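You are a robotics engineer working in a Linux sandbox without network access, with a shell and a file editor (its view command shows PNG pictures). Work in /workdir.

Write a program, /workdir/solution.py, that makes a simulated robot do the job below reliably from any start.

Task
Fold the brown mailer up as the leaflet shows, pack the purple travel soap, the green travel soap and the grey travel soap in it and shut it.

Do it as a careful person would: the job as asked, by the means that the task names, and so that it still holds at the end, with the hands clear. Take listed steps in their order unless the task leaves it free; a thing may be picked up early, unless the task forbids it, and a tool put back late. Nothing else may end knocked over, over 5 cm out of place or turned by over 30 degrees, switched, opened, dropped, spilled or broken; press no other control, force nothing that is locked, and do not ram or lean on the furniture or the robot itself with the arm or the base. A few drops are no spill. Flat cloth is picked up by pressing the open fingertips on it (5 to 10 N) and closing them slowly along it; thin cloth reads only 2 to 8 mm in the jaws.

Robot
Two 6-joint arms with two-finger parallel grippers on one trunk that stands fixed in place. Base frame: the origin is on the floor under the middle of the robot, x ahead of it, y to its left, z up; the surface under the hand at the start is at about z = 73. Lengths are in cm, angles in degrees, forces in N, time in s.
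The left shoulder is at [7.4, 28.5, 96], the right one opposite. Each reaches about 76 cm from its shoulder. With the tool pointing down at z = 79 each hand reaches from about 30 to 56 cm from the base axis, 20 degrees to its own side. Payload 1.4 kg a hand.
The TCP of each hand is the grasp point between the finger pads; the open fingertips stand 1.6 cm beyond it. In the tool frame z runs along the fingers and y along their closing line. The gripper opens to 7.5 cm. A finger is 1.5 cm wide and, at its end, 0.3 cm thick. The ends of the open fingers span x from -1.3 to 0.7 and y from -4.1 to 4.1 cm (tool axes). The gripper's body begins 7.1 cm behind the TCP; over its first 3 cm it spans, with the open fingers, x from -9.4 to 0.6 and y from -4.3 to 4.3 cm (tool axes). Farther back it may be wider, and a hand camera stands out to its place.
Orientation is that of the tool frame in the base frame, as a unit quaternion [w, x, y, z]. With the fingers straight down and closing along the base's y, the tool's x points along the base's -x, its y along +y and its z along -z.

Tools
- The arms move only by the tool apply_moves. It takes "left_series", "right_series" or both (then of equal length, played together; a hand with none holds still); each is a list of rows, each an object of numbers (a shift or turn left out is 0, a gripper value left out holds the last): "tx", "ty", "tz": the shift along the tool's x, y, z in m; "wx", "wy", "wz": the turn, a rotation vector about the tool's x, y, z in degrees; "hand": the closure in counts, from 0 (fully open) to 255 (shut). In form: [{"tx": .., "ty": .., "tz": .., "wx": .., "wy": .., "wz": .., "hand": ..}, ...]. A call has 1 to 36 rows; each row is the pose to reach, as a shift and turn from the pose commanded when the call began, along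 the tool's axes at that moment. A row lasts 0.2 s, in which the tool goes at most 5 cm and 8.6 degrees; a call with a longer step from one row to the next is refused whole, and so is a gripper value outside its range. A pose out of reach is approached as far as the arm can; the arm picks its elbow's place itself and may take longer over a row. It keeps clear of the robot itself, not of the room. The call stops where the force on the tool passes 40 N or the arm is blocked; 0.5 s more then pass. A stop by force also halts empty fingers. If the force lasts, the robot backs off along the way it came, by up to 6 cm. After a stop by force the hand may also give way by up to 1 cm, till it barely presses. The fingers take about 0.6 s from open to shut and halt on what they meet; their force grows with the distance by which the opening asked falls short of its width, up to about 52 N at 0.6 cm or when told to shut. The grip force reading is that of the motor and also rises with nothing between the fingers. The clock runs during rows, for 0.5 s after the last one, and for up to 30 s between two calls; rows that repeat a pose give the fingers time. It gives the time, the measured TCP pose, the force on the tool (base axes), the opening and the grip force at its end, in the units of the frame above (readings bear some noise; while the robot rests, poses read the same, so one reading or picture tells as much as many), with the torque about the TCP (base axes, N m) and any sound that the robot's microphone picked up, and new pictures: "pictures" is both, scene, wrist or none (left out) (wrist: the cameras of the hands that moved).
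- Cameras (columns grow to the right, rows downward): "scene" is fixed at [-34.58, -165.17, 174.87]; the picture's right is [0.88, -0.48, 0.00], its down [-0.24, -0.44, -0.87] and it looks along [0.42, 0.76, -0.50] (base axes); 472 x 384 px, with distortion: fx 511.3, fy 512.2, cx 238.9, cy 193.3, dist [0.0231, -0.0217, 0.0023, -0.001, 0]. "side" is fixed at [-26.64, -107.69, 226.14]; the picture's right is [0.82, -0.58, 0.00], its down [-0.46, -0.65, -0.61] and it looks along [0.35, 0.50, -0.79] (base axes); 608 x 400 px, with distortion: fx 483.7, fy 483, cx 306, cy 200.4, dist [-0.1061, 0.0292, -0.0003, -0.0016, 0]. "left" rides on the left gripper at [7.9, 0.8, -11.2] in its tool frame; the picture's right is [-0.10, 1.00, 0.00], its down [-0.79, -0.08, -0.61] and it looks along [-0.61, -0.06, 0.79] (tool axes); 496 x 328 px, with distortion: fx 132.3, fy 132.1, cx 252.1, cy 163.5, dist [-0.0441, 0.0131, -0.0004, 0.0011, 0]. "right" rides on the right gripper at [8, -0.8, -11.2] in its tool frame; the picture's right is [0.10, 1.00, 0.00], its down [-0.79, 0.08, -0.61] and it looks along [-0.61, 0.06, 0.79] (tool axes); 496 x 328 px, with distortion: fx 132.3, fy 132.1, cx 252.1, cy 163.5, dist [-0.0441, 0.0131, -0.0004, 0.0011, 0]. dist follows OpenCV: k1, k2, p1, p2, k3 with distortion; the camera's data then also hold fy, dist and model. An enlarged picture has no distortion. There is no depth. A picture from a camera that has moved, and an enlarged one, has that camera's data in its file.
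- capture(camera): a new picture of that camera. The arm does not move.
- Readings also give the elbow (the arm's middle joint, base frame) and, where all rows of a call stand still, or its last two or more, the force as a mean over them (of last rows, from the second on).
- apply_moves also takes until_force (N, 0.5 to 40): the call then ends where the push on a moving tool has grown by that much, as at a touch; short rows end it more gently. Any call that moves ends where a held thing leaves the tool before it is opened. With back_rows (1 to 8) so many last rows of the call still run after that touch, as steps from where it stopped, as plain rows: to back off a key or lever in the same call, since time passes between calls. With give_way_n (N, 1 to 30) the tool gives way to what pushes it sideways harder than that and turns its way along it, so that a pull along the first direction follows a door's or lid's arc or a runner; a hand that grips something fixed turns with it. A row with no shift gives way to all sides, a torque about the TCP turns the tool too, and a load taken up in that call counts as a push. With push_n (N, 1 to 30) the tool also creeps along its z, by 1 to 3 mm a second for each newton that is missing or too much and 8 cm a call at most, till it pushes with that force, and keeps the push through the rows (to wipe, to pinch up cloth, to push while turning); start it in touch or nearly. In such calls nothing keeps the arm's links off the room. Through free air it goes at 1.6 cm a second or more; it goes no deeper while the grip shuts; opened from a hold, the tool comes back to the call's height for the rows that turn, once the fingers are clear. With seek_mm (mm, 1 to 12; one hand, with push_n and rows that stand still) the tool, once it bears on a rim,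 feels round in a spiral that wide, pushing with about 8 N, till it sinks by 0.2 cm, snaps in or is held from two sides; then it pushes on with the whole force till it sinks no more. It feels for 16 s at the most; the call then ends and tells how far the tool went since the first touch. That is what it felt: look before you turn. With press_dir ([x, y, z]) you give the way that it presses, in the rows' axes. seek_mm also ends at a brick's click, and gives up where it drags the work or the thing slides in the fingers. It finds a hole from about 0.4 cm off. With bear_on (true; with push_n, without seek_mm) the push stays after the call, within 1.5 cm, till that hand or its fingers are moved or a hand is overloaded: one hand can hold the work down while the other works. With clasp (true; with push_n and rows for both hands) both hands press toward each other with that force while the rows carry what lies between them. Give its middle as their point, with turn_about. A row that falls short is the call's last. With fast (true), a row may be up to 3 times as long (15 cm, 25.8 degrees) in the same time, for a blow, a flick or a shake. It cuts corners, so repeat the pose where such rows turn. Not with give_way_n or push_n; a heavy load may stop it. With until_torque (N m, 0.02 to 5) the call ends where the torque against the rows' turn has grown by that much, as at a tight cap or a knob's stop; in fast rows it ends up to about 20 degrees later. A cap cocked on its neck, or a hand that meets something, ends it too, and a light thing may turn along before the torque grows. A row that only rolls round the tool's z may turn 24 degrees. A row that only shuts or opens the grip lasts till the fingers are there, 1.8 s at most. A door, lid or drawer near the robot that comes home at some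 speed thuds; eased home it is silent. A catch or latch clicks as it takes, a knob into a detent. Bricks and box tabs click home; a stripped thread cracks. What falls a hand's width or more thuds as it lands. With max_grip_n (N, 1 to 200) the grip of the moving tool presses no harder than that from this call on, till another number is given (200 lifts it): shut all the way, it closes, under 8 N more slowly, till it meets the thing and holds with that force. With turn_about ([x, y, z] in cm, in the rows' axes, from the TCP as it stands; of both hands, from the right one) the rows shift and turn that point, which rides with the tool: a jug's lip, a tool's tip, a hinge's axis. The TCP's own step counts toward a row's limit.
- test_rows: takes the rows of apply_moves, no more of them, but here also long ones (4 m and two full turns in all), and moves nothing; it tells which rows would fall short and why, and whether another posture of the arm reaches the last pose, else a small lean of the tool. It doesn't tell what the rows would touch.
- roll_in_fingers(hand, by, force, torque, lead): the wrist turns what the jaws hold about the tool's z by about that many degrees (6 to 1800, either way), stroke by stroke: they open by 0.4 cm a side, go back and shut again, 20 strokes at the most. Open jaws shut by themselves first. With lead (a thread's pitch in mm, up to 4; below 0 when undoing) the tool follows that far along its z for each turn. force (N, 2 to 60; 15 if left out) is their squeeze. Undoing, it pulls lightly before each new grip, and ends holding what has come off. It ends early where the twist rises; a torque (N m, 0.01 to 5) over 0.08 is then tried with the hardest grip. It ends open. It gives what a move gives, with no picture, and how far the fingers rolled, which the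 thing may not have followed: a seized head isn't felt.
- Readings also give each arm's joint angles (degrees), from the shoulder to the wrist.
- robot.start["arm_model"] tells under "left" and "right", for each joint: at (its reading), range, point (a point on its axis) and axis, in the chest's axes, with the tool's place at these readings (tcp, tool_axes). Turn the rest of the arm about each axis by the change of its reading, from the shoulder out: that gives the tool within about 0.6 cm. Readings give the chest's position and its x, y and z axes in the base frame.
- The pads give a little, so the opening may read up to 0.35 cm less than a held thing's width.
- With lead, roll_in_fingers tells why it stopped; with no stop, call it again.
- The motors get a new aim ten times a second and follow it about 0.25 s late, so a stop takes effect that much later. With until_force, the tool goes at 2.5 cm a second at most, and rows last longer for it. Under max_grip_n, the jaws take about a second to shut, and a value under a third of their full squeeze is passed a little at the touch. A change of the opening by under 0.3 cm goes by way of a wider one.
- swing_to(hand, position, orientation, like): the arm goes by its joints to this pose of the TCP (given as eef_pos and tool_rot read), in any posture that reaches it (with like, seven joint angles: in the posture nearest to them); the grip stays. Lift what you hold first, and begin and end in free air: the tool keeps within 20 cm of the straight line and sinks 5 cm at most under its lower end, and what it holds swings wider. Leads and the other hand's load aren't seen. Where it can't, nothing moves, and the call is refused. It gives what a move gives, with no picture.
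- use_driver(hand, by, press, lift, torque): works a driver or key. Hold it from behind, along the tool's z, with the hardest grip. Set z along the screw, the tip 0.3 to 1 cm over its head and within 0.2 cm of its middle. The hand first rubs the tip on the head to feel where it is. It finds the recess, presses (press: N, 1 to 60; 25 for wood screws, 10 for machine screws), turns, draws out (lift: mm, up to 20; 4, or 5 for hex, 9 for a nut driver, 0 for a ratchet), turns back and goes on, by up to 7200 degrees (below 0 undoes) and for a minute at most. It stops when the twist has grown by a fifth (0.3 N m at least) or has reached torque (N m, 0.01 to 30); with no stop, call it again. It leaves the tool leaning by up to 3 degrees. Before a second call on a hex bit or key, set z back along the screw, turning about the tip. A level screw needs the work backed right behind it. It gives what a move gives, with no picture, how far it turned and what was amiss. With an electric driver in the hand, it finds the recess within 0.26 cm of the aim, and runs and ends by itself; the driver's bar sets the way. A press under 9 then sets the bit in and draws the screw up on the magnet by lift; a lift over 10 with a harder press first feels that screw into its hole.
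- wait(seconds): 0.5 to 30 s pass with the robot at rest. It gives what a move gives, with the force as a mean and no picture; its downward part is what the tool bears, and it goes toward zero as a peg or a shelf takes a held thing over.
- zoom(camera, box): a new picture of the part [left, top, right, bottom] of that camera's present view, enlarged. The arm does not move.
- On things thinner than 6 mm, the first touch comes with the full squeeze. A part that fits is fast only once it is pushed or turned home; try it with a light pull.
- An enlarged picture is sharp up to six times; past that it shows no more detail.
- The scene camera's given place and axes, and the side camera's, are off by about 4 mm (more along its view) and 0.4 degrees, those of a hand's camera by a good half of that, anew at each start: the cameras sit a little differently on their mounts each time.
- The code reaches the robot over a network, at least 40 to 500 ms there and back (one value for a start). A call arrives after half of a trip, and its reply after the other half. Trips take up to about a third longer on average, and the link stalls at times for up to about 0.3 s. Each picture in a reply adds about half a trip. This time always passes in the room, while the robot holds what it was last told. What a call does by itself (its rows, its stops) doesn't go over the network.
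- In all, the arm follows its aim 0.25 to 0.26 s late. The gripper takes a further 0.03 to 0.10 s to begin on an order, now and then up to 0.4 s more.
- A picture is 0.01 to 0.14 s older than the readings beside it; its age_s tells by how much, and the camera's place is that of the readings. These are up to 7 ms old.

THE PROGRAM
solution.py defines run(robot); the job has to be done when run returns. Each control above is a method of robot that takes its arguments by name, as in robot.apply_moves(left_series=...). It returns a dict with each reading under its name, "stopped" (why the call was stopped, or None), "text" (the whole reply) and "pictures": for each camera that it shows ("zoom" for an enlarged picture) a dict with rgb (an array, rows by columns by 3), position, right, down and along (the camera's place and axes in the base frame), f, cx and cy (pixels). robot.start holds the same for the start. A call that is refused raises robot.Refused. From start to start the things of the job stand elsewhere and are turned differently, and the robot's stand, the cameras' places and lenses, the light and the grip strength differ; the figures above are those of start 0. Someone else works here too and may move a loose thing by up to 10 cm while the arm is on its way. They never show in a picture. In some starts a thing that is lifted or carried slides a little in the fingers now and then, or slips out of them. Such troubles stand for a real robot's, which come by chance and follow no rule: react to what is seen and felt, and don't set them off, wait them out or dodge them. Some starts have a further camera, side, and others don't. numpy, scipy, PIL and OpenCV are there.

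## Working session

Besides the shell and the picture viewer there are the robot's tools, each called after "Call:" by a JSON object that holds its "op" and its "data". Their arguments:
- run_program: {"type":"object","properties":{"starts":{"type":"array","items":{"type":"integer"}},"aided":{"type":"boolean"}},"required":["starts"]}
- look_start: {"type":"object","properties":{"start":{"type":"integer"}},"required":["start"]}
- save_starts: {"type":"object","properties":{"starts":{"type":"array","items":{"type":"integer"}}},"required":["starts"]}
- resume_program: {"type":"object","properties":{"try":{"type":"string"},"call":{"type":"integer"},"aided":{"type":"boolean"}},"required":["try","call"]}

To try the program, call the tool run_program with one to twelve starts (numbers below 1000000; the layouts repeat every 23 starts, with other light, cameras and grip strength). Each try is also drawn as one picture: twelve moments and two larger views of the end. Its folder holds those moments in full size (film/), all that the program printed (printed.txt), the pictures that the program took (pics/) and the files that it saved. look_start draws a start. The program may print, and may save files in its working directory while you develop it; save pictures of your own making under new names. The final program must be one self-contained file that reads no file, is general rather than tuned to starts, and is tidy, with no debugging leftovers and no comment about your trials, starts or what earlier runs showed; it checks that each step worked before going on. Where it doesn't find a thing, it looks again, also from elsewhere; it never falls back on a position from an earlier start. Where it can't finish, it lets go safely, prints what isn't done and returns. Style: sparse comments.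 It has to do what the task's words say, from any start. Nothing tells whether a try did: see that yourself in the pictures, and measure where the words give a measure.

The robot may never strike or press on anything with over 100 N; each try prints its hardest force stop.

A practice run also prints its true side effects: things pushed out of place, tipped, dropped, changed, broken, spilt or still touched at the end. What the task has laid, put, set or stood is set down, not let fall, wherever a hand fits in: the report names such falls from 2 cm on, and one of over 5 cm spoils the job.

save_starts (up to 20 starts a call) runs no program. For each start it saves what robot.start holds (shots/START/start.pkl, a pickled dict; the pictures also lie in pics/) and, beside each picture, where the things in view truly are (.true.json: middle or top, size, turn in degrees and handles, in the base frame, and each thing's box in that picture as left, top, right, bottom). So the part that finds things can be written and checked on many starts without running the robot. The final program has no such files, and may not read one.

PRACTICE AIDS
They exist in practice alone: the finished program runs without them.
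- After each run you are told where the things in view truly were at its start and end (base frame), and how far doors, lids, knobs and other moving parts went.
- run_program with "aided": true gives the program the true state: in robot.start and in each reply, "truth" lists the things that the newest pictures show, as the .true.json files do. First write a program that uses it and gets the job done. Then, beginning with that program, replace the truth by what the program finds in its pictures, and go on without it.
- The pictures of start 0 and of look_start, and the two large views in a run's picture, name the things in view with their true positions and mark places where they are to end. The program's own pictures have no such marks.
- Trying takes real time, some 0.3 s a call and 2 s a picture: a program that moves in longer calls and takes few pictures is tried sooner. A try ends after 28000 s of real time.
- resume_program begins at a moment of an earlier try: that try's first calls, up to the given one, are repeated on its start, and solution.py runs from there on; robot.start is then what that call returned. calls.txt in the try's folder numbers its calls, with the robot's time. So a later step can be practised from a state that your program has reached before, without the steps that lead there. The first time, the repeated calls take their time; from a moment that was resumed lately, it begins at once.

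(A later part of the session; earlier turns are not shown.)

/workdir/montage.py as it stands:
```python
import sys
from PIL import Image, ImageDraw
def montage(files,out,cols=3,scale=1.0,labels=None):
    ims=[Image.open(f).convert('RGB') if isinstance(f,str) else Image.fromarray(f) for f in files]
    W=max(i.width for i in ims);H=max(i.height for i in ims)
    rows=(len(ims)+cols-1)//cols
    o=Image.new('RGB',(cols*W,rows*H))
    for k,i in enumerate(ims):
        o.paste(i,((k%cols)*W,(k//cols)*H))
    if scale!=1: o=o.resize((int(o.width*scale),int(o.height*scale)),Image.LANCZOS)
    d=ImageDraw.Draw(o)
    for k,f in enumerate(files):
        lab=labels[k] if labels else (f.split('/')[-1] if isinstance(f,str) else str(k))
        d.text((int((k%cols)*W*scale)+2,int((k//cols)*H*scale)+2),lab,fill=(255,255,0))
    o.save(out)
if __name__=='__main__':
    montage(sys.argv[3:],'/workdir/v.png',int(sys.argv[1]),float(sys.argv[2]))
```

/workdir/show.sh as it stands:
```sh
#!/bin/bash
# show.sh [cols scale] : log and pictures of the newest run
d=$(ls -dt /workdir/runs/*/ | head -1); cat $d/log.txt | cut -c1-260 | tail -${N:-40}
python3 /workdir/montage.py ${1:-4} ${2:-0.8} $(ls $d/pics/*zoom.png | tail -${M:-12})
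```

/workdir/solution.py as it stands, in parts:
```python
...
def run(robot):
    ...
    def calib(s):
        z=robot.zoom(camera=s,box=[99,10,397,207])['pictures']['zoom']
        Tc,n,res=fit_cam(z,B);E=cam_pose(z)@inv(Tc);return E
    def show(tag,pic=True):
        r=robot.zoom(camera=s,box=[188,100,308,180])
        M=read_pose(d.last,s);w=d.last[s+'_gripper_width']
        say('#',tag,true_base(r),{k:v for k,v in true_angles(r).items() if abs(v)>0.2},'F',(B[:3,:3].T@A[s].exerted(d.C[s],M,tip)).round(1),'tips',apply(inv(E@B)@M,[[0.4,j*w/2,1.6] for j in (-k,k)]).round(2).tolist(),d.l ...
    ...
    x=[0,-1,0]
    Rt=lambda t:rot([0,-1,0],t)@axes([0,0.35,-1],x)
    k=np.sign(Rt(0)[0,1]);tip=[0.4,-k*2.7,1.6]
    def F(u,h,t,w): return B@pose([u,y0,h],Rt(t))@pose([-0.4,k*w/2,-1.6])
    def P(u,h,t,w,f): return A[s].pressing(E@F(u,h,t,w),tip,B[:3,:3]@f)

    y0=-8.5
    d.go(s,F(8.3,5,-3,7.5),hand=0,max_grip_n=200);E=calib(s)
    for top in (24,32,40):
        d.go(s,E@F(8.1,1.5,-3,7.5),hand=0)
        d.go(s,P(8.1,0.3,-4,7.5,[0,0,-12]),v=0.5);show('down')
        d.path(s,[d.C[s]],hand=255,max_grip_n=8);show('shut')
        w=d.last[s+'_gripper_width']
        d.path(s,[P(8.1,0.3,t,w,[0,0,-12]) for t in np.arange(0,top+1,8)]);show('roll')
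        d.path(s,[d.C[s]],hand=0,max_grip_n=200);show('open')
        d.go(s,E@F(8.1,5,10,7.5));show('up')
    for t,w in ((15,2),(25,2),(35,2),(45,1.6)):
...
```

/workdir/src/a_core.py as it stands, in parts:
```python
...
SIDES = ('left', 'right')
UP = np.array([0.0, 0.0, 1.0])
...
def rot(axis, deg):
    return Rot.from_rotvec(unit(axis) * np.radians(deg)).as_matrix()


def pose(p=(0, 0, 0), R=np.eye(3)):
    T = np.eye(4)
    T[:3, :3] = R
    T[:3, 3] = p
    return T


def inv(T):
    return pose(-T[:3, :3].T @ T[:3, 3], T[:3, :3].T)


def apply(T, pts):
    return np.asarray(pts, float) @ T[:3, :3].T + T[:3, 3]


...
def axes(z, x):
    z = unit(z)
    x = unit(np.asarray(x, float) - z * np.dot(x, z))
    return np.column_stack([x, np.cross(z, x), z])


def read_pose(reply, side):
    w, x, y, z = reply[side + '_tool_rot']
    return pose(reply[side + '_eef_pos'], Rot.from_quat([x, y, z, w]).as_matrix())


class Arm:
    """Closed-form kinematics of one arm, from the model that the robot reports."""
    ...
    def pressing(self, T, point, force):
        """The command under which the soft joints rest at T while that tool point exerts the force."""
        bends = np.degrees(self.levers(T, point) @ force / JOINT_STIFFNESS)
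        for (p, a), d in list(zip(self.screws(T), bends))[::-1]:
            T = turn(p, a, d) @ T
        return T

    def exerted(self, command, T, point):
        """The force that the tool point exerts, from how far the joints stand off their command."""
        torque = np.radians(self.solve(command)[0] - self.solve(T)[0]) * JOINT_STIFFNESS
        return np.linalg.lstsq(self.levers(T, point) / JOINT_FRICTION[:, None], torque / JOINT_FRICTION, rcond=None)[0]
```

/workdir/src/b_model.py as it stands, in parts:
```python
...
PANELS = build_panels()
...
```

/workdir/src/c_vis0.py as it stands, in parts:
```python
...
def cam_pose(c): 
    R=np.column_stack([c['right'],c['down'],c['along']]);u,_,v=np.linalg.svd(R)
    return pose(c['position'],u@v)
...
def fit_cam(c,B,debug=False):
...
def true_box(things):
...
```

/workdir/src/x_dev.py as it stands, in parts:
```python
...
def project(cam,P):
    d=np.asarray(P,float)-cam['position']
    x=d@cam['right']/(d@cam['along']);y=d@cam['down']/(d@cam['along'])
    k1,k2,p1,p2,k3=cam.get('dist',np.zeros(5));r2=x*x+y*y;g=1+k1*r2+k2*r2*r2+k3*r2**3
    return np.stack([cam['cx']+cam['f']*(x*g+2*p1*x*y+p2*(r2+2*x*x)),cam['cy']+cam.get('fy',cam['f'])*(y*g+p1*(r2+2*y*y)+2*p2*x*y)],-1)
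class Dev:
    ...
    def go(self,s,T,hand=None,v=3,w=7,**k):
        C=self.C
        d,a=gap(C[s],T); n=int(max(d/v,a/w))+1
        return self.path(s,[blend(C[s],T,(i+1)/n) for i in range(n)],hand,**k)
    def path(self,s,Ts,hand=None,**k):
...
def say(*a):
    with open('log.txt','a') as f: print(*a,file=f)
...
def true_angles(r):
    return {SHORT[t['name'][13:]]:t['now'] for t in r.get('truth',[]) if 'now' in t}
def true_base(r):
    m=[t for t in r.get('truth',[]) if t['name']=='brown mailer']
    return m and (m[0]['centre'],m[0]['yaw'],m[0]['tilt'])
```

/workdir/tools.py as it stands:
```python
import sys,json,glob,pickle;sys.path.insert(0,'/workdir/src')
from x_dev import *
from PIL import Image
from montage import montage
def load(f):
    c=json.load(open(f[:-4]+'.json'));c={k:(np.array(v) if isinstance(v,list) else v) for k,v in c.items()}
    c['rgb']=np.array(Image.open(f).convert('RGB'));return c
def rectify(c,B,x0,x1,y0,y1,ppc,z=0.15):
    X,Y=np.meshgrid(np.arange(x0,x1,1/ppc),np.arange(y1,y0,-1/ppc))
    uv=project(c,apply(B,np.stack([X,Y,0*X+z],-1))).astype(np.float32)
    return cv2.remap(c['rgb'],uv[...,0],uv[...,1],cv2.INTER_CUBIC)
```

View /workdir/v.png

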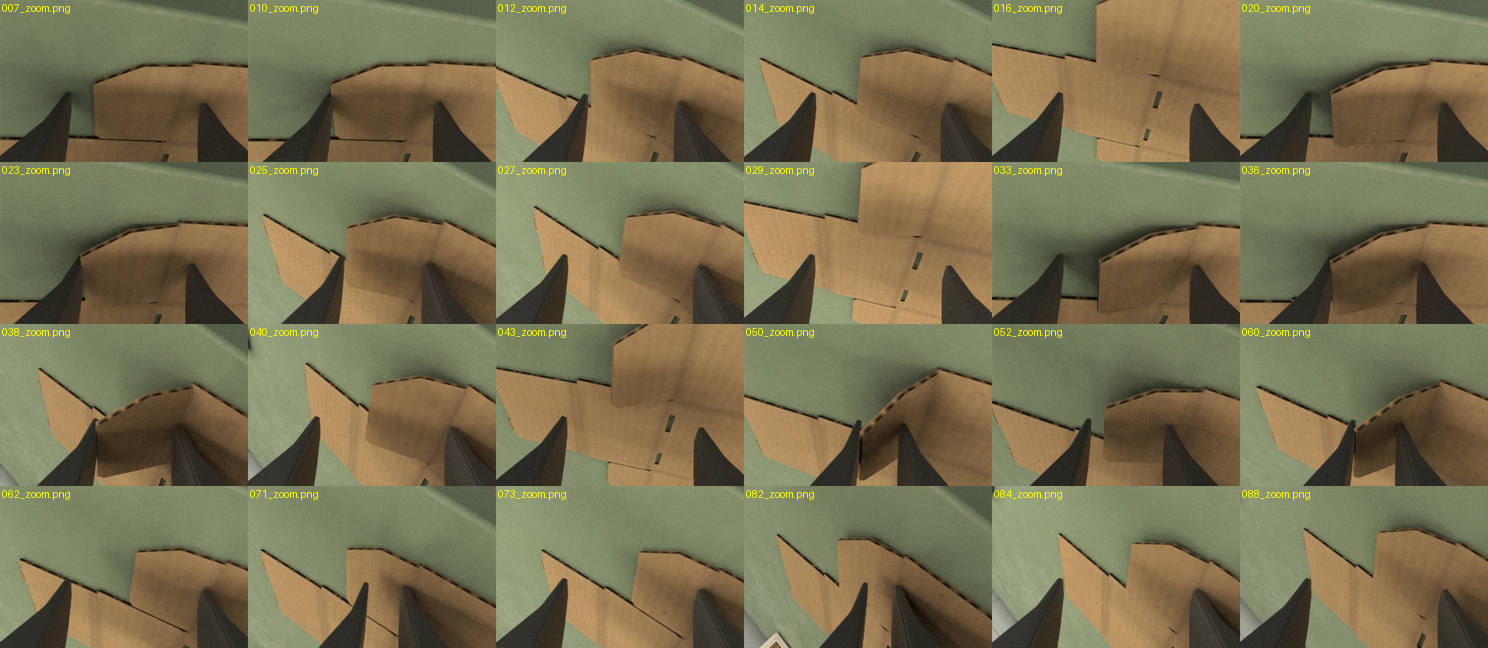

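```bash
cd /workdir; python3 - <<'E'
s=open('solution.py').read()
i=s.index("    for top in")
s=s[:i]+'''
    for top in (32,40):
        d.go(s,E@F(8.1,1.5,-3,7.5),hand=0)
        d.go(s,E@F(8.1,0,-3,7.5))
        d.go(s,P(8.1,0.3,-4,7.5,[0,0,-12]),v=0.8);show('down')
        d.path(s,[d.C[s]],hand=255,max_grip_n=8);show('shut')
        w=d.last[s+'_gripper_width']
        d.path(s,[P(8.1,0.3,t,w,[0,0,-12]) for t in np.arange(0,top+1,8)]);show('roll')
        w=d.last[s+'_gripper_width']
        d.go(s,P(8.1,0.3,top,7.5,[0,0,-2]),hand=0,max_grip_n=200,v=1);show('open')
        d.go(s,E@F(8.1,5,10,7.5));show('up')
    B=true_box(robot.capture(camera='scene')['truth'])
    R=lambda t:axes([-np.tan(np.radians(t)),0.35,-1],x)
    G=lambda u,h,t:E@B@pose([u,y0,h],R(t))@pose([-0.4,0,-1.6])
    d.go(s,G(16.5,4,45),hand=255);E=calib(s)
    H=lambda h:B@pose([0,-7,h],axes([0.8,0.1,-1],[0,-1,0]))@pose([-0.4,0,-1.6])
    d.go('left',H(4),hand=255);EL=calib('left');d.go('left',EL@H(0.2))
    d.go('left',A['left'].pressing(EL@H(0.3),[0.4,0,1.6],[0,0,-14]),v=0.8)
    arc=lambda a,r=3.5:G(10+r*np.cos(np.radians(a)),0.15+r*np.sin(np.radians(a)),max(0,50-a*0.4))
    d.go(s,G(16,0.8,45));d.go(s,G(14,0.6,50));a0=15
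    for a in (60,90,115,140,165):
        d.path(s,[arc(u) for u in np.linspace(a0,a,12)]);show(('at',a))
        d.path(s,[arc(u) for u in np.linspace(a,a*0.3,12)]);show('rel');a0=a*0.3
    for i in range(3): robot.wait(seconds=30);show('30')
'''
open('solution.py','w').write(s)
E
```

```text
(no output)
```

Call:
{"op": "run_program", "data": {"starts": [14], "aided": true}}

```text
start 14: the program ran to its end; ended at 169 s after 62 calls; force stops 0; side effects: parcel front is still touched; picture: runs/022_start14/film.png
truly, at the start (base frame, cm): brown mailer middle [46.9, -2.9, 73.1], turned -85.0 degrees; travel soap middle [42.4, 25.9, 73.9], turned 11.0 degrees; brown mailer inside top [47.3, -2.8, 73.3], turned -85.0 degrees; travel soap middle [54.5, 37.3, 73.9], turned 102.0 degrees; travel soap middle [49.8, -45.8, 73.9], turned -98.0 degrees; brown mailer left front ear middle [36.9, 8.7, 73.1], turned to -0.0 degrees (shut 90.0, open 0.0); brown mailer left wall top middle [45.2, 15.0, 73.1], turned to 0.0 degrees (shut 90.0, open 0.0); brown mailer left inner wall middle [44.9, 19.0, 73.1], turned to 0.0 degrees (shut 90.0, open 0.0); brown mailer left outer wall middle [45.6, 11.1, 73.1], turned to -0.0 degrees (shut 90.0, open 0.0); brown mailer front wall middle [37.9, -3.7, 73.1], turned to -0.0 degrees (shut 90.0, open 0.0); brown mailer right front ear middle [39.1, -16.0, 73.1], turned to -0.0 degrees (shut 90.0, open 0.0); brown mailer left back ear middle [54.6, 10.3, 73.1], turned to 0.0 degrees (shut 90.0, open 0.0); brown mailer right outer wall middle [48.1, -16.8, 73.1], turned to -0.0 degrees (shut 90.0, open 0.0); brown mailer right wall top middle [48.5, -20.8, 73.1], turned to 0.0 degrees (shut 90.0, open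 0.0); brown mailer right inner wall middle [48.8, -24.7, 73.1], turned to 0.0 degrees (shut 90.0, open 0.0); brown mailer back wall middle [55.9, -2.0, 73.1], turned to -0.0 degrees (shut 90.0, open 0.0)
truly, at the end (base frame, cm): brown mailer middle [46.9, -2.1, 73.2], turned -87.0 degrees; travel soap middle [42.5, 26.0, 73.9], turned 11.0 degrees; brown mailer inside top [47.3, -2.1, 73.3], turned -87.0 degrees; travel soap middle [54.5, 37.3, 73.9], turned 102.0 degrees; travel soap middle [49.8, -45.8, 73.9], turned -98.0 degrees; brown mailer front wall middle [37.9, -2.6, 73.1], turned to 0.0 degrees (shut 90.0, open 0.0); brown mailer right front ear middle [38.5, -12.9, 75.5], turned to 81.6 degrees (shut 90.0, open 0.0); brown mailer right outer wall middle [47.6, -16.1, 73.2], turned to 0.0 degrees (shut 90.0, open 0.0); brown mailer right wall top middle [47.8, -20.1, 73.2], turned to -0.0 degrees (shut 90.0, open 0.0); brown mailer left front ear middle [37.4, 9.8, 73.2], turned to 0.0 degrees (shut 90.0, open 0.0); brown mailer right inner wall middle [48.0, -24.0, 73.2], turned to -0.0 degrees (shut 90.0, open 0.0); brown mailer left outer wall middle [46.2, 11.9, 73.2], turned to 0.0 degrees (shut 90.0, open 0.0); brown mailer back wall middle [55.9, -1.6, 73.2], turned to -0.0 degrees (shut 90.0, open 0.0); brown mailer right back ear middle [56.4, -14.0, 73.2], turned to 0.0 degrees (shut 90.0, open 0.0); brown mailer left wall top middle [46.0, 15.8, 73.2], turned to -0.0 degrees (shut 90.0, open 0.0); brown mailer left back ear middle [55.2, 10.7, 73.2], turned to 0.0 degrees (shut 90.0, open 0.0)
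truly, parts that move: brown mailer left front ear turns from 90 (shut) to 0 (open) degrees: -0 at the start, -0 to -0 on the way, 0 at the end; brown mailer left wall top turns from 90 (shut) to 0 (open) degrees: 0 at the start, 0 to 0 on the way, -0 at the end; brown mailer left inner wall turns from 90 (shut) to 0 (open) degrees: 0 at the start, 0 to 0 on the way, -0 at the end; brown mailer left outer wall turns from 90 (shut) to 0 (open) degrees: -0 at the start, -0 to -0 on the way, 0 at the end; brown mailer front wall turns from 90 (shut) to 0 (open) degrees: -0 at the start, -0 to -0 on the way, 0 at the end; brown mailer right front ear turns from 90 (shut) to 0 (open) degrees: -0 at the start, -0 to 156.2 on the way, 81.6 at the end; brown mailer left back ear turns from 90 (shut) to 0 (open) degrees: 0 at the start, 0 to 0 on the way, 0 at the end; brown mailer right outer wall turns from 90 (shut) to 0 (open) degrees: -0 at the start, -0 to 0.1 on the way, 0 at the end
```

```bash
cd /workdir; N=100 M=12 ./show.sh 6 0.5 | grep '#\|reach'
```

```text
# down ([46.9, -2.9, 73.1], -85.0, 0) {} F [ -0.4  -0.4 -10.4] tips [[8.33, -8.53, 0.12], [15.78, -8.47, -0.2]] 0.1
# shut ([46.8, -3.1, 73.2], -85.0, 0) {'ear_fR': 0.4} F [ -1.   -0.1 -11.6] tips [[9.61, -8.53, 0.02], [15.25, -8.53, -0.2]] 6.8
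# roll ([46.9, -2.9, 73.2], -85.0, 0) {'ear_fR': 4.3} F [-1.3 -0.6 -9.5] tips [[9.45, -8.69, 0.27], [12.81, -8.68, 2.45]] 0.1
# open ([46.8, -2.8, 73.2], -85.0, 0) {'ear_fR': 4.3} F [-1.9 -0.2 -3.3] tips [[9.33, -8.65, 0.42], [15.4, -8.59, 4.73]] 0.0
# up ([46.9, -2.6, 73.2], -86.0, 0) {'ear_fR': 4.3} F [-0.1 -0.2  0.7] tips [[8.02, -8.57, 4.83], [15.35, -8.57, 6.17]] 0.0
# down ([46.9, -2.6, 73.2], -86.0, 0) {'ear_fR': 4.3} F [ -0.3   0.  -10.4] tips [[8.15, -8.7, 0.09], [15.58, -8.61, -0.23]] 0.1
# shut ([46.8, -2.8, 73.2], -85.0, 0) {'ear_fR': 4.4} F [ -0.8   0.  -11.3] tips [[9.72, -8.65, 0.01], [14.85, -8.68, -0.2]] 7.8
# roll ([46.9, -2.7, 73.2], -86.0, 0) {'ear_fR': 47.6} F [-2.4 -0.7 -8.9] tips [[9.52, -8.77, 0.38], [12.95, -8.8, 3.38]] 7.3
# open ([46.9, -2.3, 73.2], -87.0, 0) {'ear_fR': 17.4} F [-1.5  0.  -3.3] tips [[9.15, -8.77, 0.48], [14.59, -8.65, 5.56]] 0.0
# up ([46.9, -2.1, 73.2], -87.0, 0) {'ear_fR': 17.4} F [-0.1 -0.1  0.8] tips [[8.07, -8.62, 4.78], [15.41, -8.61, 6.13]] 0.0
# ('at', 60) ([46.9, -2.1, 73.2], -87.0, 0) {'ear_fR': 58.9} F [-1.3  0.  -0.1] tips [[12.36, -8.54, 2.75], [12.36, -8.54, 2.75]] 39.0
# rel ([46.9, -2.1, 73.2], -87.0, 0) {'ear_fR': 36.2} F [-0.2  0.2  0.6] tips [[13.45, -8.52, 1.26], [13.45, -8.52, 1.26]] 39.4
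# ('at', 90) ([46.9, -2.1, 73.2], -87.0, 0) {'ear_fR': 83.8} F [-0.9 -0.  -0.1] tips [[10.6, -8.68, 3.35], [10.6, -8.68, 3.35]] 38.8
# rel ([46.9, -2.1, 73.2], -87.0, 0) {'ear_fR': 44.7} F [-0.1  0.1  0.2] tips [[13.15, -8.5, 1.92], [13.15, -8.5, 1.92]] 39.2
# ('at', 115) ([46.9, -2.1, 73.2], -87.0, 0) {'ear_fR': 103.2} F [-1.4 -0.1 -1.2] tips [[9.31, -8.6, 3.41], [9.31, -8.6, 3.41]] 39.2
# rel ([46.9, -2.1, 73.2], -87.0, 0) {'ear_fR': 52.6} F [0.1 0.3 0.6] tips [[12.88, -8.72, 2.17], [12.88, -8.72, 2.17]] 39.3
# ('at', 140) ([46.9, -2.1, 73.2], -87.0, 0) {'ear_fR': 131.6} F [-1.   0.1 -1.3] tips [[7.82, -8.41, 2.54], [7.82, -8.41, 2.54]] 39.2
# rel ([46.9, -2.1, 73.2], -87.0, 0) {'ear_fR': 67.8} F [ 0.2 -0.   0.6] tips [[12.55, -8.36, 2.73], [12.55, -8.36, 2.73]] 39.7
# ('at', 165) ([46.9, -2.1, 73.2], -87.0, 0) {'ear_fR': 156.2} F [-0.9  0.2 -1.7] tips [[7.02, -8.59, 1.3], [7.02, -8.59, 1.3]] 39.1
# rel ([46.9, -2.1, 73.2], -87.0, 0) {'ear_fR': 81.7} F [ 0.3 -0.   0.7] tips [[12.2, -8.38, 3.03], [12.2, -8.38, 3.03]] 39.7
# 30 ([46.9, -2.1, 73.2], -87.0, 0) {'ear_fR': 81.7} F [ 0.3 -0.   0.7] tips [[12.2, -8.38, 3.03], [12.2, -8.38, 3.03]] 39.7
# 30 ([46.9, -2.1, 73.2], -87.0, 0) {'ear_fR': 81.7} F [ 0.3 -0.   0.7] tips [[12.2, -8.38, 3.03], [12.2, -8.38, 3.03]] 39.7
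# 30 ([46.9, -2.1, 73.2], -87.0, 0) {'ear_fR': 81.6} F [ 0.3 -0.   0.7] tips [[12.2, -8.38, 3.03], [12.2, -8.38, 3.03]] 39.7
```

View /workdir/v.png

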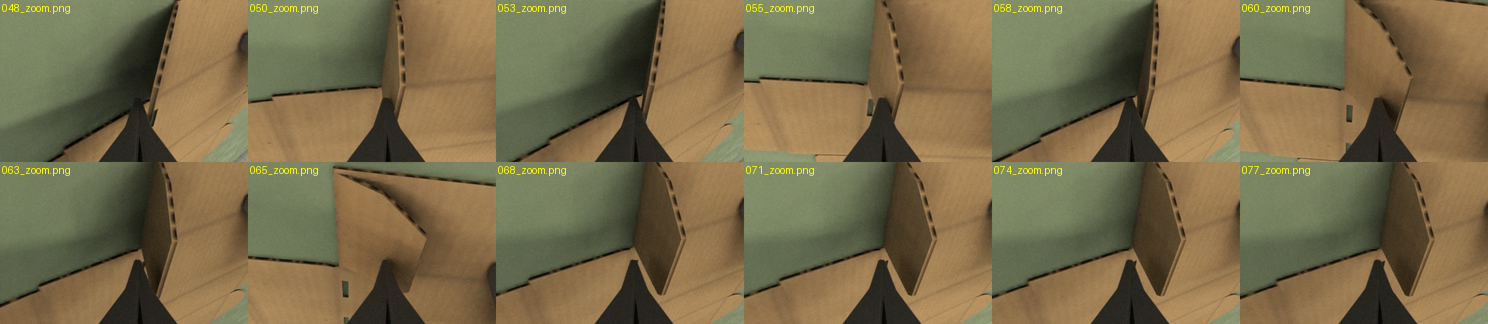

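```bash
cd /workdir; python3 - <<'E'
s=open('solution.py').read()
i=s.index("    for a in (60,90")
s=s[:i]+'''
    for a,wt in ((115,0),(115,0),(115,5),(115,30),(115,90),(140,0),(140,30),(185,0),(185,10)):
        d.path(s,[arc(u) for u in np.linspace(a0,a,12)])
        while wt>0: robot.wait(seconds=min(wt,30));wt-=30
        show(('at',a))
        d.path(s,[arc(u) for u in np.linspace(a,a*0.25,16)]);show('rel');a0=a*0.25
    for i in range(3): robot.wait(seconds=30);show('30')
'''
open('solution.py','w').write(s)
E
```

```text
(no output)
```

Call:
{"op": "run_program", "data": {"starts": [14], "aided": true}}

```text
start 14: the program ran to its end; ended at 371 s after 85 calls; force stops 0; side effects: parcel front is still touched; picture: runs/023_start14/film.png
truly, at the start (base frame, cm): brown mailer middle [46.9, -2.9, 73.1], turned -85.0 degrees; travel soap middle [42.4, 25.9, 73.9], turned 11.0 degrees; brown mailer inside top [47.3, -2.8, 73.3], turned -85.0 degrees; travel soap middle [54.5, 37.3, 73.9], turned 102.0 degrees; travel soap middle [49.8, -45.8, 73.9], turned -98.0 degrees; brown mailer left front ear middle [36.9, 8.7, 73.1], turned to -0.0 degrees (shut 90.0, open 0.0); brown mailer left wall top middle [45.2, 15.0, 73.1], turned to 0.0 degrees (shut 90.0, open 0.0); brown mailer left inner wall middle [44.9, 19.0, 73.1], turned to 0.0 degrees (shut 90.0, open 0.0); brown mailer left outer wall middle [45.6, 11.1, 73.1], turned to -0.0 degrees (shut 90.0, open 0.0); brown mailer front wall middle [37.9, -3.7, 73.1], turned to -0.0 degrees (shut 90.0, open 0.0); brown mailer right front ear middle [39.1, -16.0, 73.1], turned to -0.0 degrees (shut 90.0, open 0.0); brown mailer left back ear middle [54.6, 10.3, 73.1], turned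 to 0.0 degrees (shut 90.0, open 0.0); brown mailer right outer wall middle [48.1, -16.8, 73.1], turned to -0.0 degrees (shut 90.0, open 0.0); brown mailer right wall top middle [48.5, -20.8, 73.1], turned to 0.0 degrees (shut 90.0, open 0.0); brown mailer right inner wall middle [48.8, -24.7, 73.1], turned to 0.0 degrees (shut 90.0, open 0.0); brown mailer back wall middle [55.9, -2.0, 73.1], turned to -0.0 degrees (shut 90.0, open 0.0)
truly, at the end (base frame, cm): brown mailer middle [46.8, -2.3, 73.2], turned -86.0 degrees; travel soap middle [42.4, 25.9, 73.9], turned 11.0 degrees; brown mailer inside top [47.2, -2.3, 73.3], turned -86.0 degrees; travel soap middle [54.5, 37.3, 73.9], turned 102.0 degrees; travel soap middle [49.8, -45.8, 73.9], turned -98.0 degrees; brown mailer front wall middle [37.8, -2.9, 73.1], turned to 0.0 degrees (shut 90.0, open 0.0); brown mailer right front ear middle [38.5, -12.3, 75.5], turned to 103.4 degrees (shut 90.0, open 0.0); brown mailer right outer wall middle [47.7, -16.3, 73.2], turned to 0.0 degrees (shut 90.0, open 0.0); brown mailer right wall top middle [48.0, -20.3, 73.2], turned to -0.0 degrees (shut 90.0, open 0.0); brown mailer left front ear middle [37.2, 9.5, 73.1], turned to 0.0 degrees (shut 90.0, open 0.0); brown mailer right inner wall middle [48.2, -24.2, 73.2], turned to -0.0 degrees (shut 90.0, open 0.0); brown mailer left outer wall middle [46.0, 11.6, 73.2], turned to 0.0 degrees (shut 90.0, open 0.0); brown mailer back wall middle [55.9, -1.8, 73.2], turned to -0.0 degrees (shut 90.0, open 0.0); brown mailer right back ear middle [56.5, -14.1, 73.2], turned to 0.0 degrees (shut 90.0, open 0.0); brown mailer left wall top middle [45.7, 15.6, 73.2], turned to -0.0 degrees (shut 90.0, open 0.0); brown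 mailer left back ear middle [55.0, 10.6, 73.2], turned to -0.0 degrees (shut 90.0, open 0.0)
truly, parts that move: brown mailer left front ear turns from 90 (shut) to 0 (open) degrees: -0 at the start, -0 to -0 on the way, 0 at the end; brown mailer left wall top turns from 90 (shut) to 0 (open) degrees: 0 at the start, 0 to 0 on the way, -0 at the end; brown mailer left inner wall turns from 90 (shut) to 0 (open) degrees: 0 at the start, 0 to 0 on the way, -0 at the end; brown mailer left outer wall turns from 90 (shut) to 0 (open) degrees: -0 at the start, -0 to -0 on the way, 0 at the end; brown mailer front wall turns from 90 (shut) to 0 (open) degrees: -0 at the start, -0 to -0 on the way, 0 at the end; brown mailer right front ear turns from 90 (shut) to 0 (open) degrees: -0 at the start, -0 to 172 on the way, 103.4 at the end; brown mailer left back ear turns from 90 (shut) to 0 (open) degrees: 0 at the start, 0 to 0 on the way, -0 at the end; brown mailer right outer wall turns from 90 (shut) to 0 (open) degrees: -0 at the start, -0 to 0.1 on the way, 0 at the end
```

```bash
cd /workdir; N=100 M=12 ./show.sh 6 0.5 | grep '#\|reach' | tail -22
```

```text
# up ([46.9, -2.3, 73.2], -86.0, 0) {'ear_fR': 22.9} F [-0.1 -0.1  0.7] tips [[8.02, -8.52, 4.82], [15.39, -8.51, 6.16]] 0.0
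# ('at', 115) ([46.8, -2.3, 73.2], -86.0, 0) {'ear_fR': 103.2} F [-1.3  0.2 -1.3] tips [[9.28, -8.73, 3.32], [9.28, -8.73, 3.32]] 39.8
# rel ([46.8, -2.3, 73.2], -86.0, 0) {'ear_fR': 52.7} F [ 1.1 -0.4  1.3] tips [[12.98, -8.7, 1.82], [12.98, -8.7, 1.82]] 39.3
# ('at', 115) ([46.8, -2.3, 73.2], -86.0, 0) {'ear_fR': 104.8} F [-1.1 -0.2 -1.1] tips [[9.17, -8.51, 3.4], [9.17, -8.51, 3.4]] 39.0
# rel ([46.8, -2.3, 73.2], -86.0, 0) {'ear_fR': 56.1} F [ 0.6 -0.   0.8] tips [[12.98, -8.65, 2.0], [12.98, -8.65, 2.0]] 38.8
# ('at', 115) ([46.8, -2.3, 73.2], -86.0, 0) {'ear_fR': 105.6} F [-1.  -0.3 -1. ] tips [[9.13, -8.51, 3.43], [9.13, -8.51, 3.43]] 39.0
# rel ([46.8, -2.3, 73.2], -86.0, 0) {'ear_fR': 61.1} F [0.7 0.  0.9] tips [[12.99, -8.63, 1.86], [12.99, -8.63, 1.86]] 39.1
# ('at', 115) ([46.8, -2.3, 73.2], -86.0, 0) {'ear_fR': 107.9} F [-1.   0.3 -1.5] tips [[8.99, -8.57, 3.42], [8.99, -8.57, 3.42]] 39.4
# rel ([46.8, -2.3, 73.2], -86.0, 0) {'ear_fR': 63.5} F [0.1 0.2 0.4] tips [[13.07, -8.66, 1.83], [13.07, -8.66, 1.83]] 39.6
# ('at', 115) ([46.8, -2.3, 73.2], -86.0, 0) {'ear_fR': 109.8} F [-0.8 -0.2 -0.5] tips [[9.0, -8.61, 3.39], [9.0, -8.61, 3.39]] 39.9
# rel ([46.8, -2.3, 73.2], -86.0, 0) {'ear_fR': 64.5} F [ 0.8 -0.2  0.9] tips [[12.96, -8.61, 1.84], [12.96, -8.61, 1.84]] 39.5
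# ('at', 140) ([46.8, -2.3, 73.2], -86.0, 0) {'ear_fR': 130.9} F [-0.9  0.1 -1.3] tips [[7.79, -8.59, 2.57], [7.79, -8.59, 2.57]] 39.7
# rel ([46.8, -2.3, 73.2], -86.0, 0) {'ear_fR': 70.5} F [0.2 0.  0.4] tips [[12.81, -8.52, 2.33], [12.81, -8.52, 2.33]] 39.0
# ('at', 140) ([46.8, -2.3, 73.2], -86.0, 0) {'ear_fR': 132.0} F [-0.8  0.1 -1.5] tips [[7.79, -8.54, 2.58], [7.79, -8.54, 2.58]] 39.7
# rel ([46.8, -2.3, 73.2], -86.0, 0) {'ear_fR': 78.4} F [ 0.3 -0.1  0.6] tips [[12.87, -8.59, 2.16], [12.87, -8.59, 2.16]] 39.2
# ('at', 185) ([46.8, -2.3, 73.2], -86.0, 0) {'ear_fR': 172.0} F [-1.1  0.9 -3.8] tips [[6.65, -8.47, 0.39], [6.65, -8.47, 0.39]] 39.5
# rel ([46.8, -2.3, 73.2], -86.0, 0) {'ear_fR': 91.2} F [0.  0.1 0.3] tips [[12.35, -8.24, 2.89], [12.35, -8.24, 2.89]] 39.5
# ('at', 185) ([46.8, -2.3, 73.2], -86.0, 0) {'ear_fR': 172.0} F [-0.9  0.8 -3.3] tips [[6.48, -8.47, 0.4], [6.48, -8.47, 0.4]] 39.3
# rel ([46.8, -2.3, 73.2], -86.0, 0) {'ear_fR': 103.5} F [ 0.2 -0.2  0.2] tips [[12.38, -8.42, 2.83], [12.38, -8.42, 2.83]] 39.4
# 30 ([46.8, -2.3, 73.2], -86.0, 0) {'ear_fR': 103.5} F [ 0.2 -0.2  0.2] tips [[12.38, -8.42, 2.83], [12.38, -8.42, 2.83]] 39.4
# 30 ([46.8, -2.3, 73.2], -86.0, 0) {'ear_fR': 103.4} F [ 0.2 -0.2  0.2] tips [[12.38, -8.42, 2.83], [12.38, -8.42, 2.83]] 39.4
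# 30 ([46.8, -2.3, 73.2], -86.0, 0) {'ear_fR': 103.4} F [ 0.2 -0.2  0.2] tips [[12.38, -8.42, 2.83], [12.38, -8.42, 2.83]] 39.4
```

```bash
cd /workdir; cat > lay.py <<'E'
from tools import *
from c_vis0 import *
import os
ims=[];labs=[]
for s in range(23):
    best=None
    for t in (s,s+23):
        for cam in ('scene','side','left','right'):
            f=f'shots/{t}/pics/000_{cam}.png'
            if not os.path.exists(f): continue
            c=load(f);c['f']=c.get('f',c.get('fx'))
            X,Y=np.meshgrid(np.arange(-70,70,.4),np.arange(105,-5,-.4))
            P=np.stack([Y,-X,0*X+73],-1)
            uv=project(c,P).astype(np.float32);uv[(P-c['position'])@c['along']<3]=-5
            im=cv2.remap(c['rgb'],uv[...,0],uv[...,1],cv2.INTER_LINEAR)
            g=(im[...,1].astype(int)-im[...,0]>8)&(im[...,1].astype(int)-im[...,2]>8)
            sc=g.sum()*(1 if cam in('scene','side') else .5)*(1+.5*abs(c['along'][2]))
            if best is None or sc>best[0]: best=(sc,im,t,cam)
    im=best[1].copy();B=true_box(json.load(open(glob.glob(f'shots/{s}/pics/000_scene.true.json')[0]))['things'])
    px=lambda P:np.round(np.c_[(-P[:,1]+70)/.4,(105-P[:,0])/.4]).astype(np.int32)
    for n,(_,_,_,poly) in PANELS.items(): cv2.polylines(im,[px(apply(B,np.c_[poly,0*poly[:,0]]))],True,(255,255,0),1)
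    for b in ((6,30),(6,-30),(40,0)): cv2.circle(im,tuple(px(np.array([b]))[0].tolist()),3,(255,0,0),-1)
    ims.append(im);labs.append('%d %s %.0f %.0f yaw %.0f'%(s,best[3],B[0,3],B[1,3],np.degrees(np.arctan2(B[1,0],B[0,0]))))
montage(ims,'v.png',5,1,labs)
E
python3 lay.py
```

```text
(no output)
```

View /workdir/v.png

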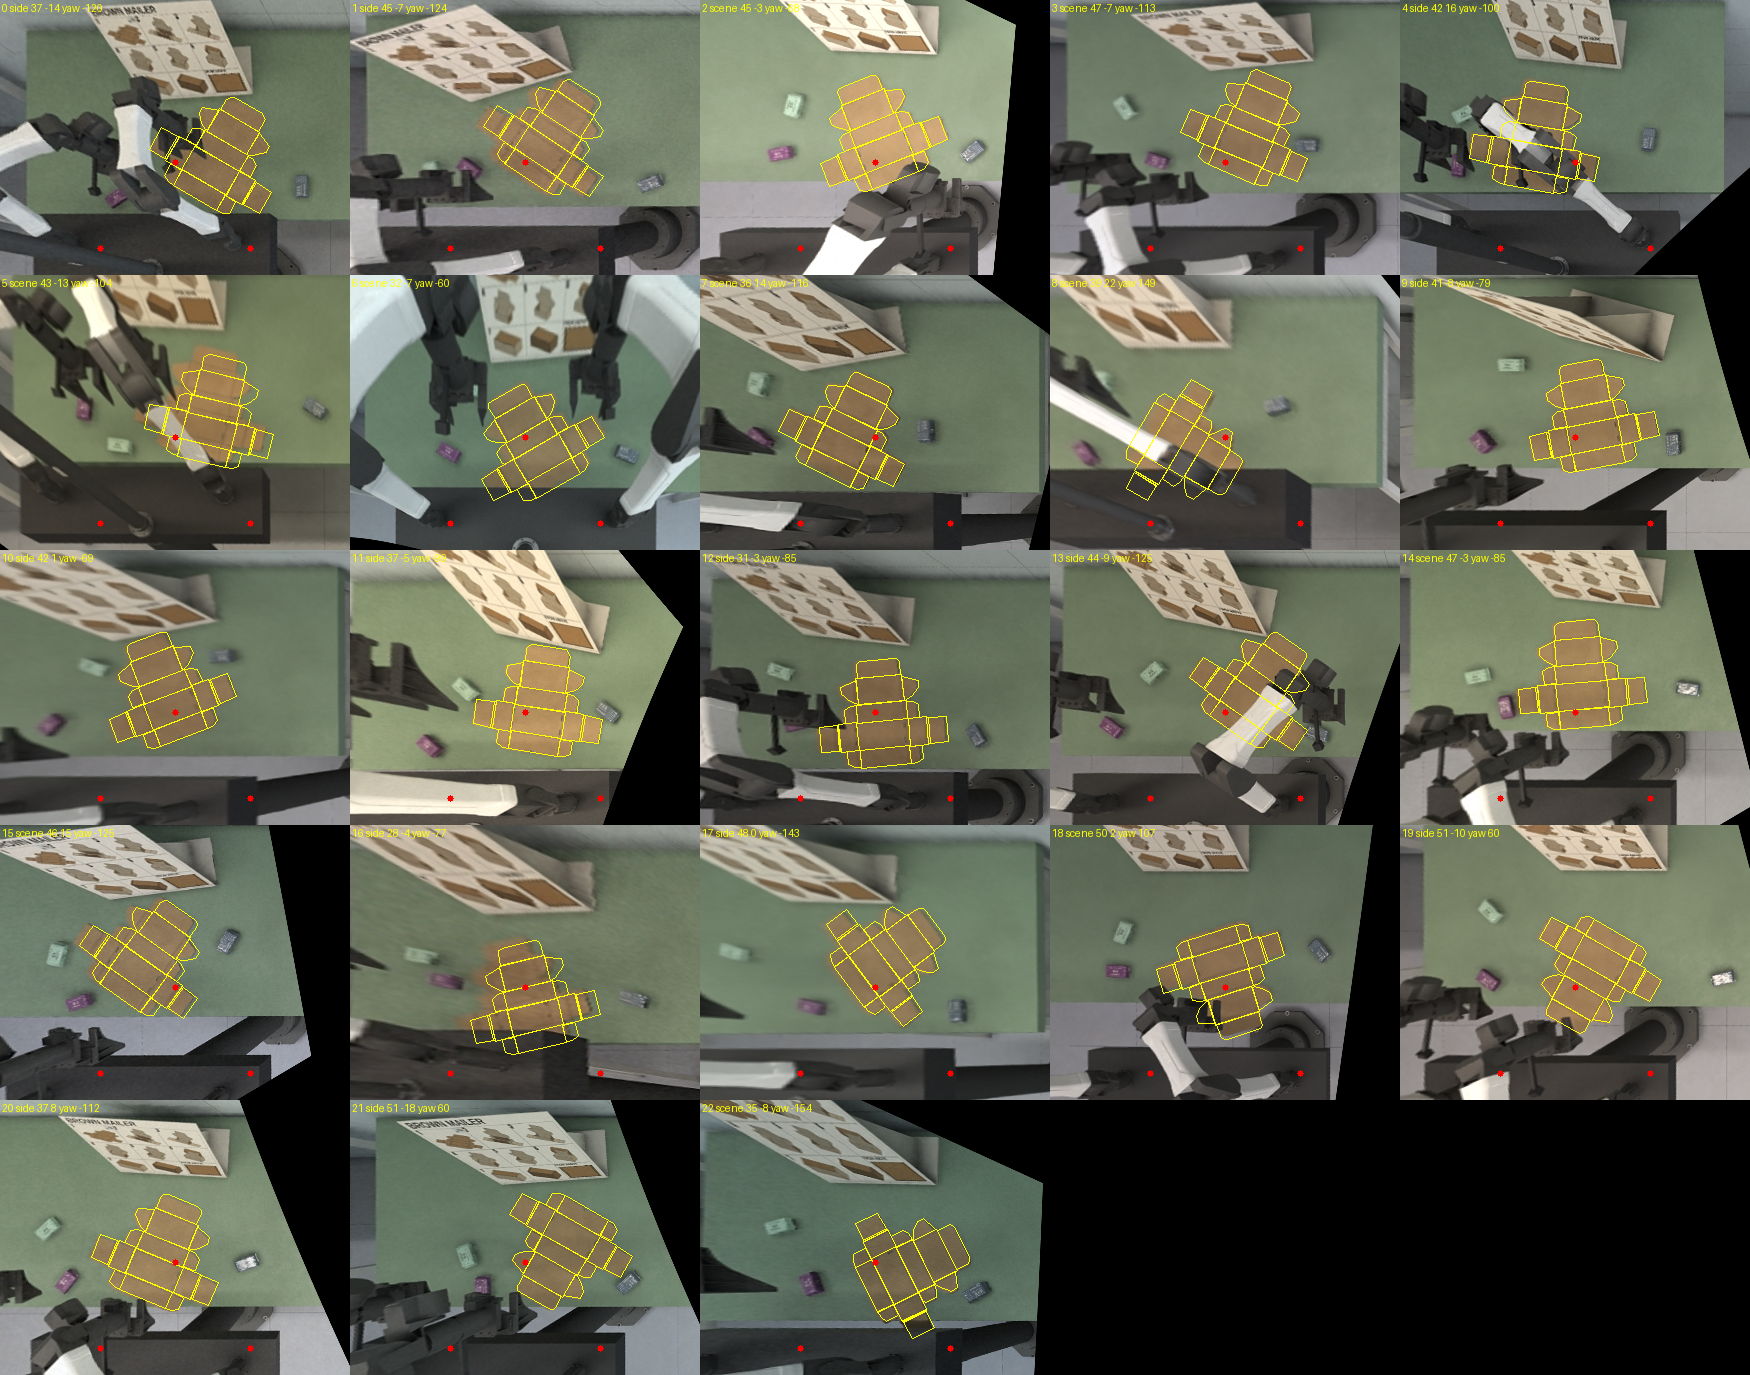

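```bash
cd /workdir; cat > solution.py <<'E'
import sys,os,pickle
sys.path.insert(0,'/workdir/src')
from c_vis0 import *
from x_dev import *
def run(robot):
    d=Dev(robot); B=true_box(robot.start['truth']);A={s:Arm(robot.start,s) for s in SIDES}
    s='right'
    def calib(s):
        z=robot.zoom(camera=s,box=[99,10,397,207])['pictures']['zoom']
        Tc,n,res=fit_cam(z,B);E=cam_pose(z)@inv(Tc);return E
    def show(tag,pic=True):
        r=robot.zoom(camera=s,box=[188,100,308,180])
        M=read_pose(d.last,s);w=d.last[s+'_gripper_width']
        say('#',tag,true_base(r),{k:v for k,v in true_angles(r).items() if abs(v)>0.2},'F',(B[:3,:3].T@A[s].exerted(d.C[s],M,tip)).round(1),'tips',apply(inv(E@B)@M,[[0.4,j*w/2,1.45] for j in (-k,k)]).round(2).tolist(),w,d.last[s+'_grip_force'])
    d.go('left',pose([30,25,95],axes(-UP,[-1,0,0])))
    for edge,out,z,x in (([25.45,0,0],[1,0,0],[0,0.35,-1],[0,-1,0]),([5,-12.68,0],[0,-1,0],[-0.5,0,-1],[1,0,0])):
      out=np.array(out)
      Rt=lambda t:rot(np.cross(out,UP),t)@axes(z,x)
      k=np.sign(Rt(0)[:,1]@out);tip=[0.4,-k*3.5,1.45]
      def F(h,t,w): return B@pose(edge-out*7.0+UP*h,Rt(t))@pose([-0.4,k*w/2,-1.45])
      def P(h,t,w,f): return A[s].pressing(E@F(h,t,w),tip,[0,0,-f])
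      for top in (40,40,40):
        B=true_box(robot.capture(camera='scene')['truth'])
        d.go(s,F(7,-2,7.5),hand=0,max_grip_n=200);E=calib(s)
        d.go(s,E@F(1.5,-2,7.5))
        d.go(s,E@F(0,-2,7.5))
        d.go(s,P(0.3,-1,7.5,12),v=0.8);show('down')
        d.path(s,[d.C[s]],hand=255,max_grip_n=4);show('shut')
        w=d.last[s+'_gripper_width']
        d.path(s,[P(0.3,t,w,10) for t in np.arange(0,top+1,8)]);show('roll')
        d.go(s,P(0.3,top,7.5,1),hand=0,max_grip_n=200,v=1)
        d.go(s,E@F(7,10,7.5));show('up')
E
```

```text
(no output)
```

Call:
{"op": "run_program", "data": {"starts": [14], "aided": true}}

```text
start 14: the program ran to its end; ended at 106 s after 85 calls; force stops 2, the hardest at 42 N; side effects: none; picture: runs/024_start14/film.png
truly, at the start (base frame, cm): brown mailer middle [46.9, -2.9, 73.1], turned -85.0 degrees; travel soap middle [42.4, 25.9, 73.9], turned 11.0 degrees; brown mailer inside top [47.3, -2.8, 73.3], turned -85.0 degrees; travel soap middle [54.5, 37.3, 73.9], turned 102.0 degrees; travel soap middle [49.8, -45.8, 73.9], turned -98.0 degrees; brown mailer left front ear middle [36.9, 8.7, 73.1], turned to -0.0 degrees (shut 90.0, open 0.0); brown mailer left wall top middle [45.2, 15.0, 73.1], turned to 0.0 degrees (shut 90.0, open 0.0); brown mailer left inner wall middle [44.9, 19.0, 73.1], turned to 0.0 degrees (shut 90.0, open 0.0); brown mailer left outer wall middle [45.6, 11.1, 73.1], turned to -0.0 degrees (shut 90.0, open 0.0); brown mailer front wall middle [37.9, -3.7, 73.1], turned to -0.0 degrees (shut 90.0, open 0.0); brown mailer right front ear middle [39.1, -16.0, 73.1], turned to -0.0 degrees (shut 90.0, open 0.0); brown mailer left back ear middle [54.6,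 10.3, 73.1], turned to 0.0 degrees (shut 90.0, open 0.0); brown mailer right outer wall middle [48.1, -16.8, 73.1], turned to -0.0 degrees (shut 90.0, open 0.0); brown mailer right wall top middle [48.5, -20.8, 73.1], turned to 0.0 degrees (shut 90.0, open 0.0); brown mailer right inner wall middle [48.8, -24.7, 73.1], turned to 0.0 degrees (shut 90.0, open 0.0); brown mailer back wall middle [55.9, -2.0, 73.1], turned to -0.0 degrees (shut 90.0, open 0.0)
truly, at the end (base frame, cm): brown mailer middle [47.9, -3.3, 73.2], turned -91.0 degrees; travel soap middle [42.4, 25.9, 73.9], turned 11.0 degrees; brown mailer inside top [48.3, -3.3, 73.3], turned -91.0 degrees; travel soap middle [54.5, 37.3, 73.9], turned 102.0 degrees; travel soap middle [49.8, -45.8, 73.9], turned -98.0 degrees; brown mailer right front ear middle [38.8, -15.5, 73.8], turned to 0.1 degrees (shut 90.0, open 0.0); brown mailer front wall middle [39.0, -3.1, 73.8], turned to 9.9 degrees (shut 90.0, open 0.0); brown mailer right outer wall middle [47.6, -17.3, 73.2], turned to 0.2 degrees (shut 90.0, open 0.0); brown mailer right wall top middle [47.5, -21.3, 73.2], turned to -0.6 degrees (shut 90.0, open 0.0); brown mailer right inner wall middle [47.5, -25.0, 74.2], turned to 17.7 degrees (shut 90.0, open 0.0); brown mailer left front ear middle [39.3, 9.3, 73.8], turned to 0.3 degrees (shut 90.0, open 0.0); brown mailer right back ear middle [56.6, -15.9, 73.2], turned to 0.4 degrees (shut 90.0, open 0.0); brown mailer back wall middle [57.0, -3.5, 73.2], turned to -0.3 degrees (shut 90.0, open 0.0); brown mailer left outer wall middle [48.2, 10.7, 73.2], turned to 0.4 degrees (shut 90.0, open 0.0); brown mailer left wall top middle [48.3, 14.7, 73.2], turned to -0.0 degrees (shut 90.0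, open 0.0); brown mailer left back ear middle [57.1, 8.9, 73.2], turned to 0.5 degrees (shut 90.0, open 0.0)
truly, parts that move: brown mailer left front ear turns from 90 (shut) to 0 (open) degrees: -0 at the start, -0 to 0.3 on the way, 0.3 at the end; brown mailer left wall top turns from 90 (shut) to 0 (open) degrees: 0 at the start, -0.1 to 0 on the way, -0 at the end; brown mailer left inner wall turns from 90 (shut) to 0 (open) degrees: 0 at the start, 0 to 0 on the way, 0 at the end; brown mailer left outer wall turns from 90 (shut) to 0 (open) degrees: -0 at the start, -0 to 0.8 on the way, 0.4 at the end; brown mailer front wall turns from 90 (shut) to 0 (open) degrees: -0 at the start, -0 to 9.9 on the way, 9.9 at the end; brown mailer right front ear turns from 90 (shut) to 0 (open) degrees: -0 at the start, -0 to 0.1 on the way, 0.1 at the end; brown mailer left back ear turns from 90 (shut) to 0 (open) degrees: 0 at the start, 0 to 0.6 on the way, 0.5 at the end; brown mailer right outer wall turns from 90 (shut) to 0 (open) degrees: -0 at the start, -0.2 to 1 on the way, 0.2 at the end
```

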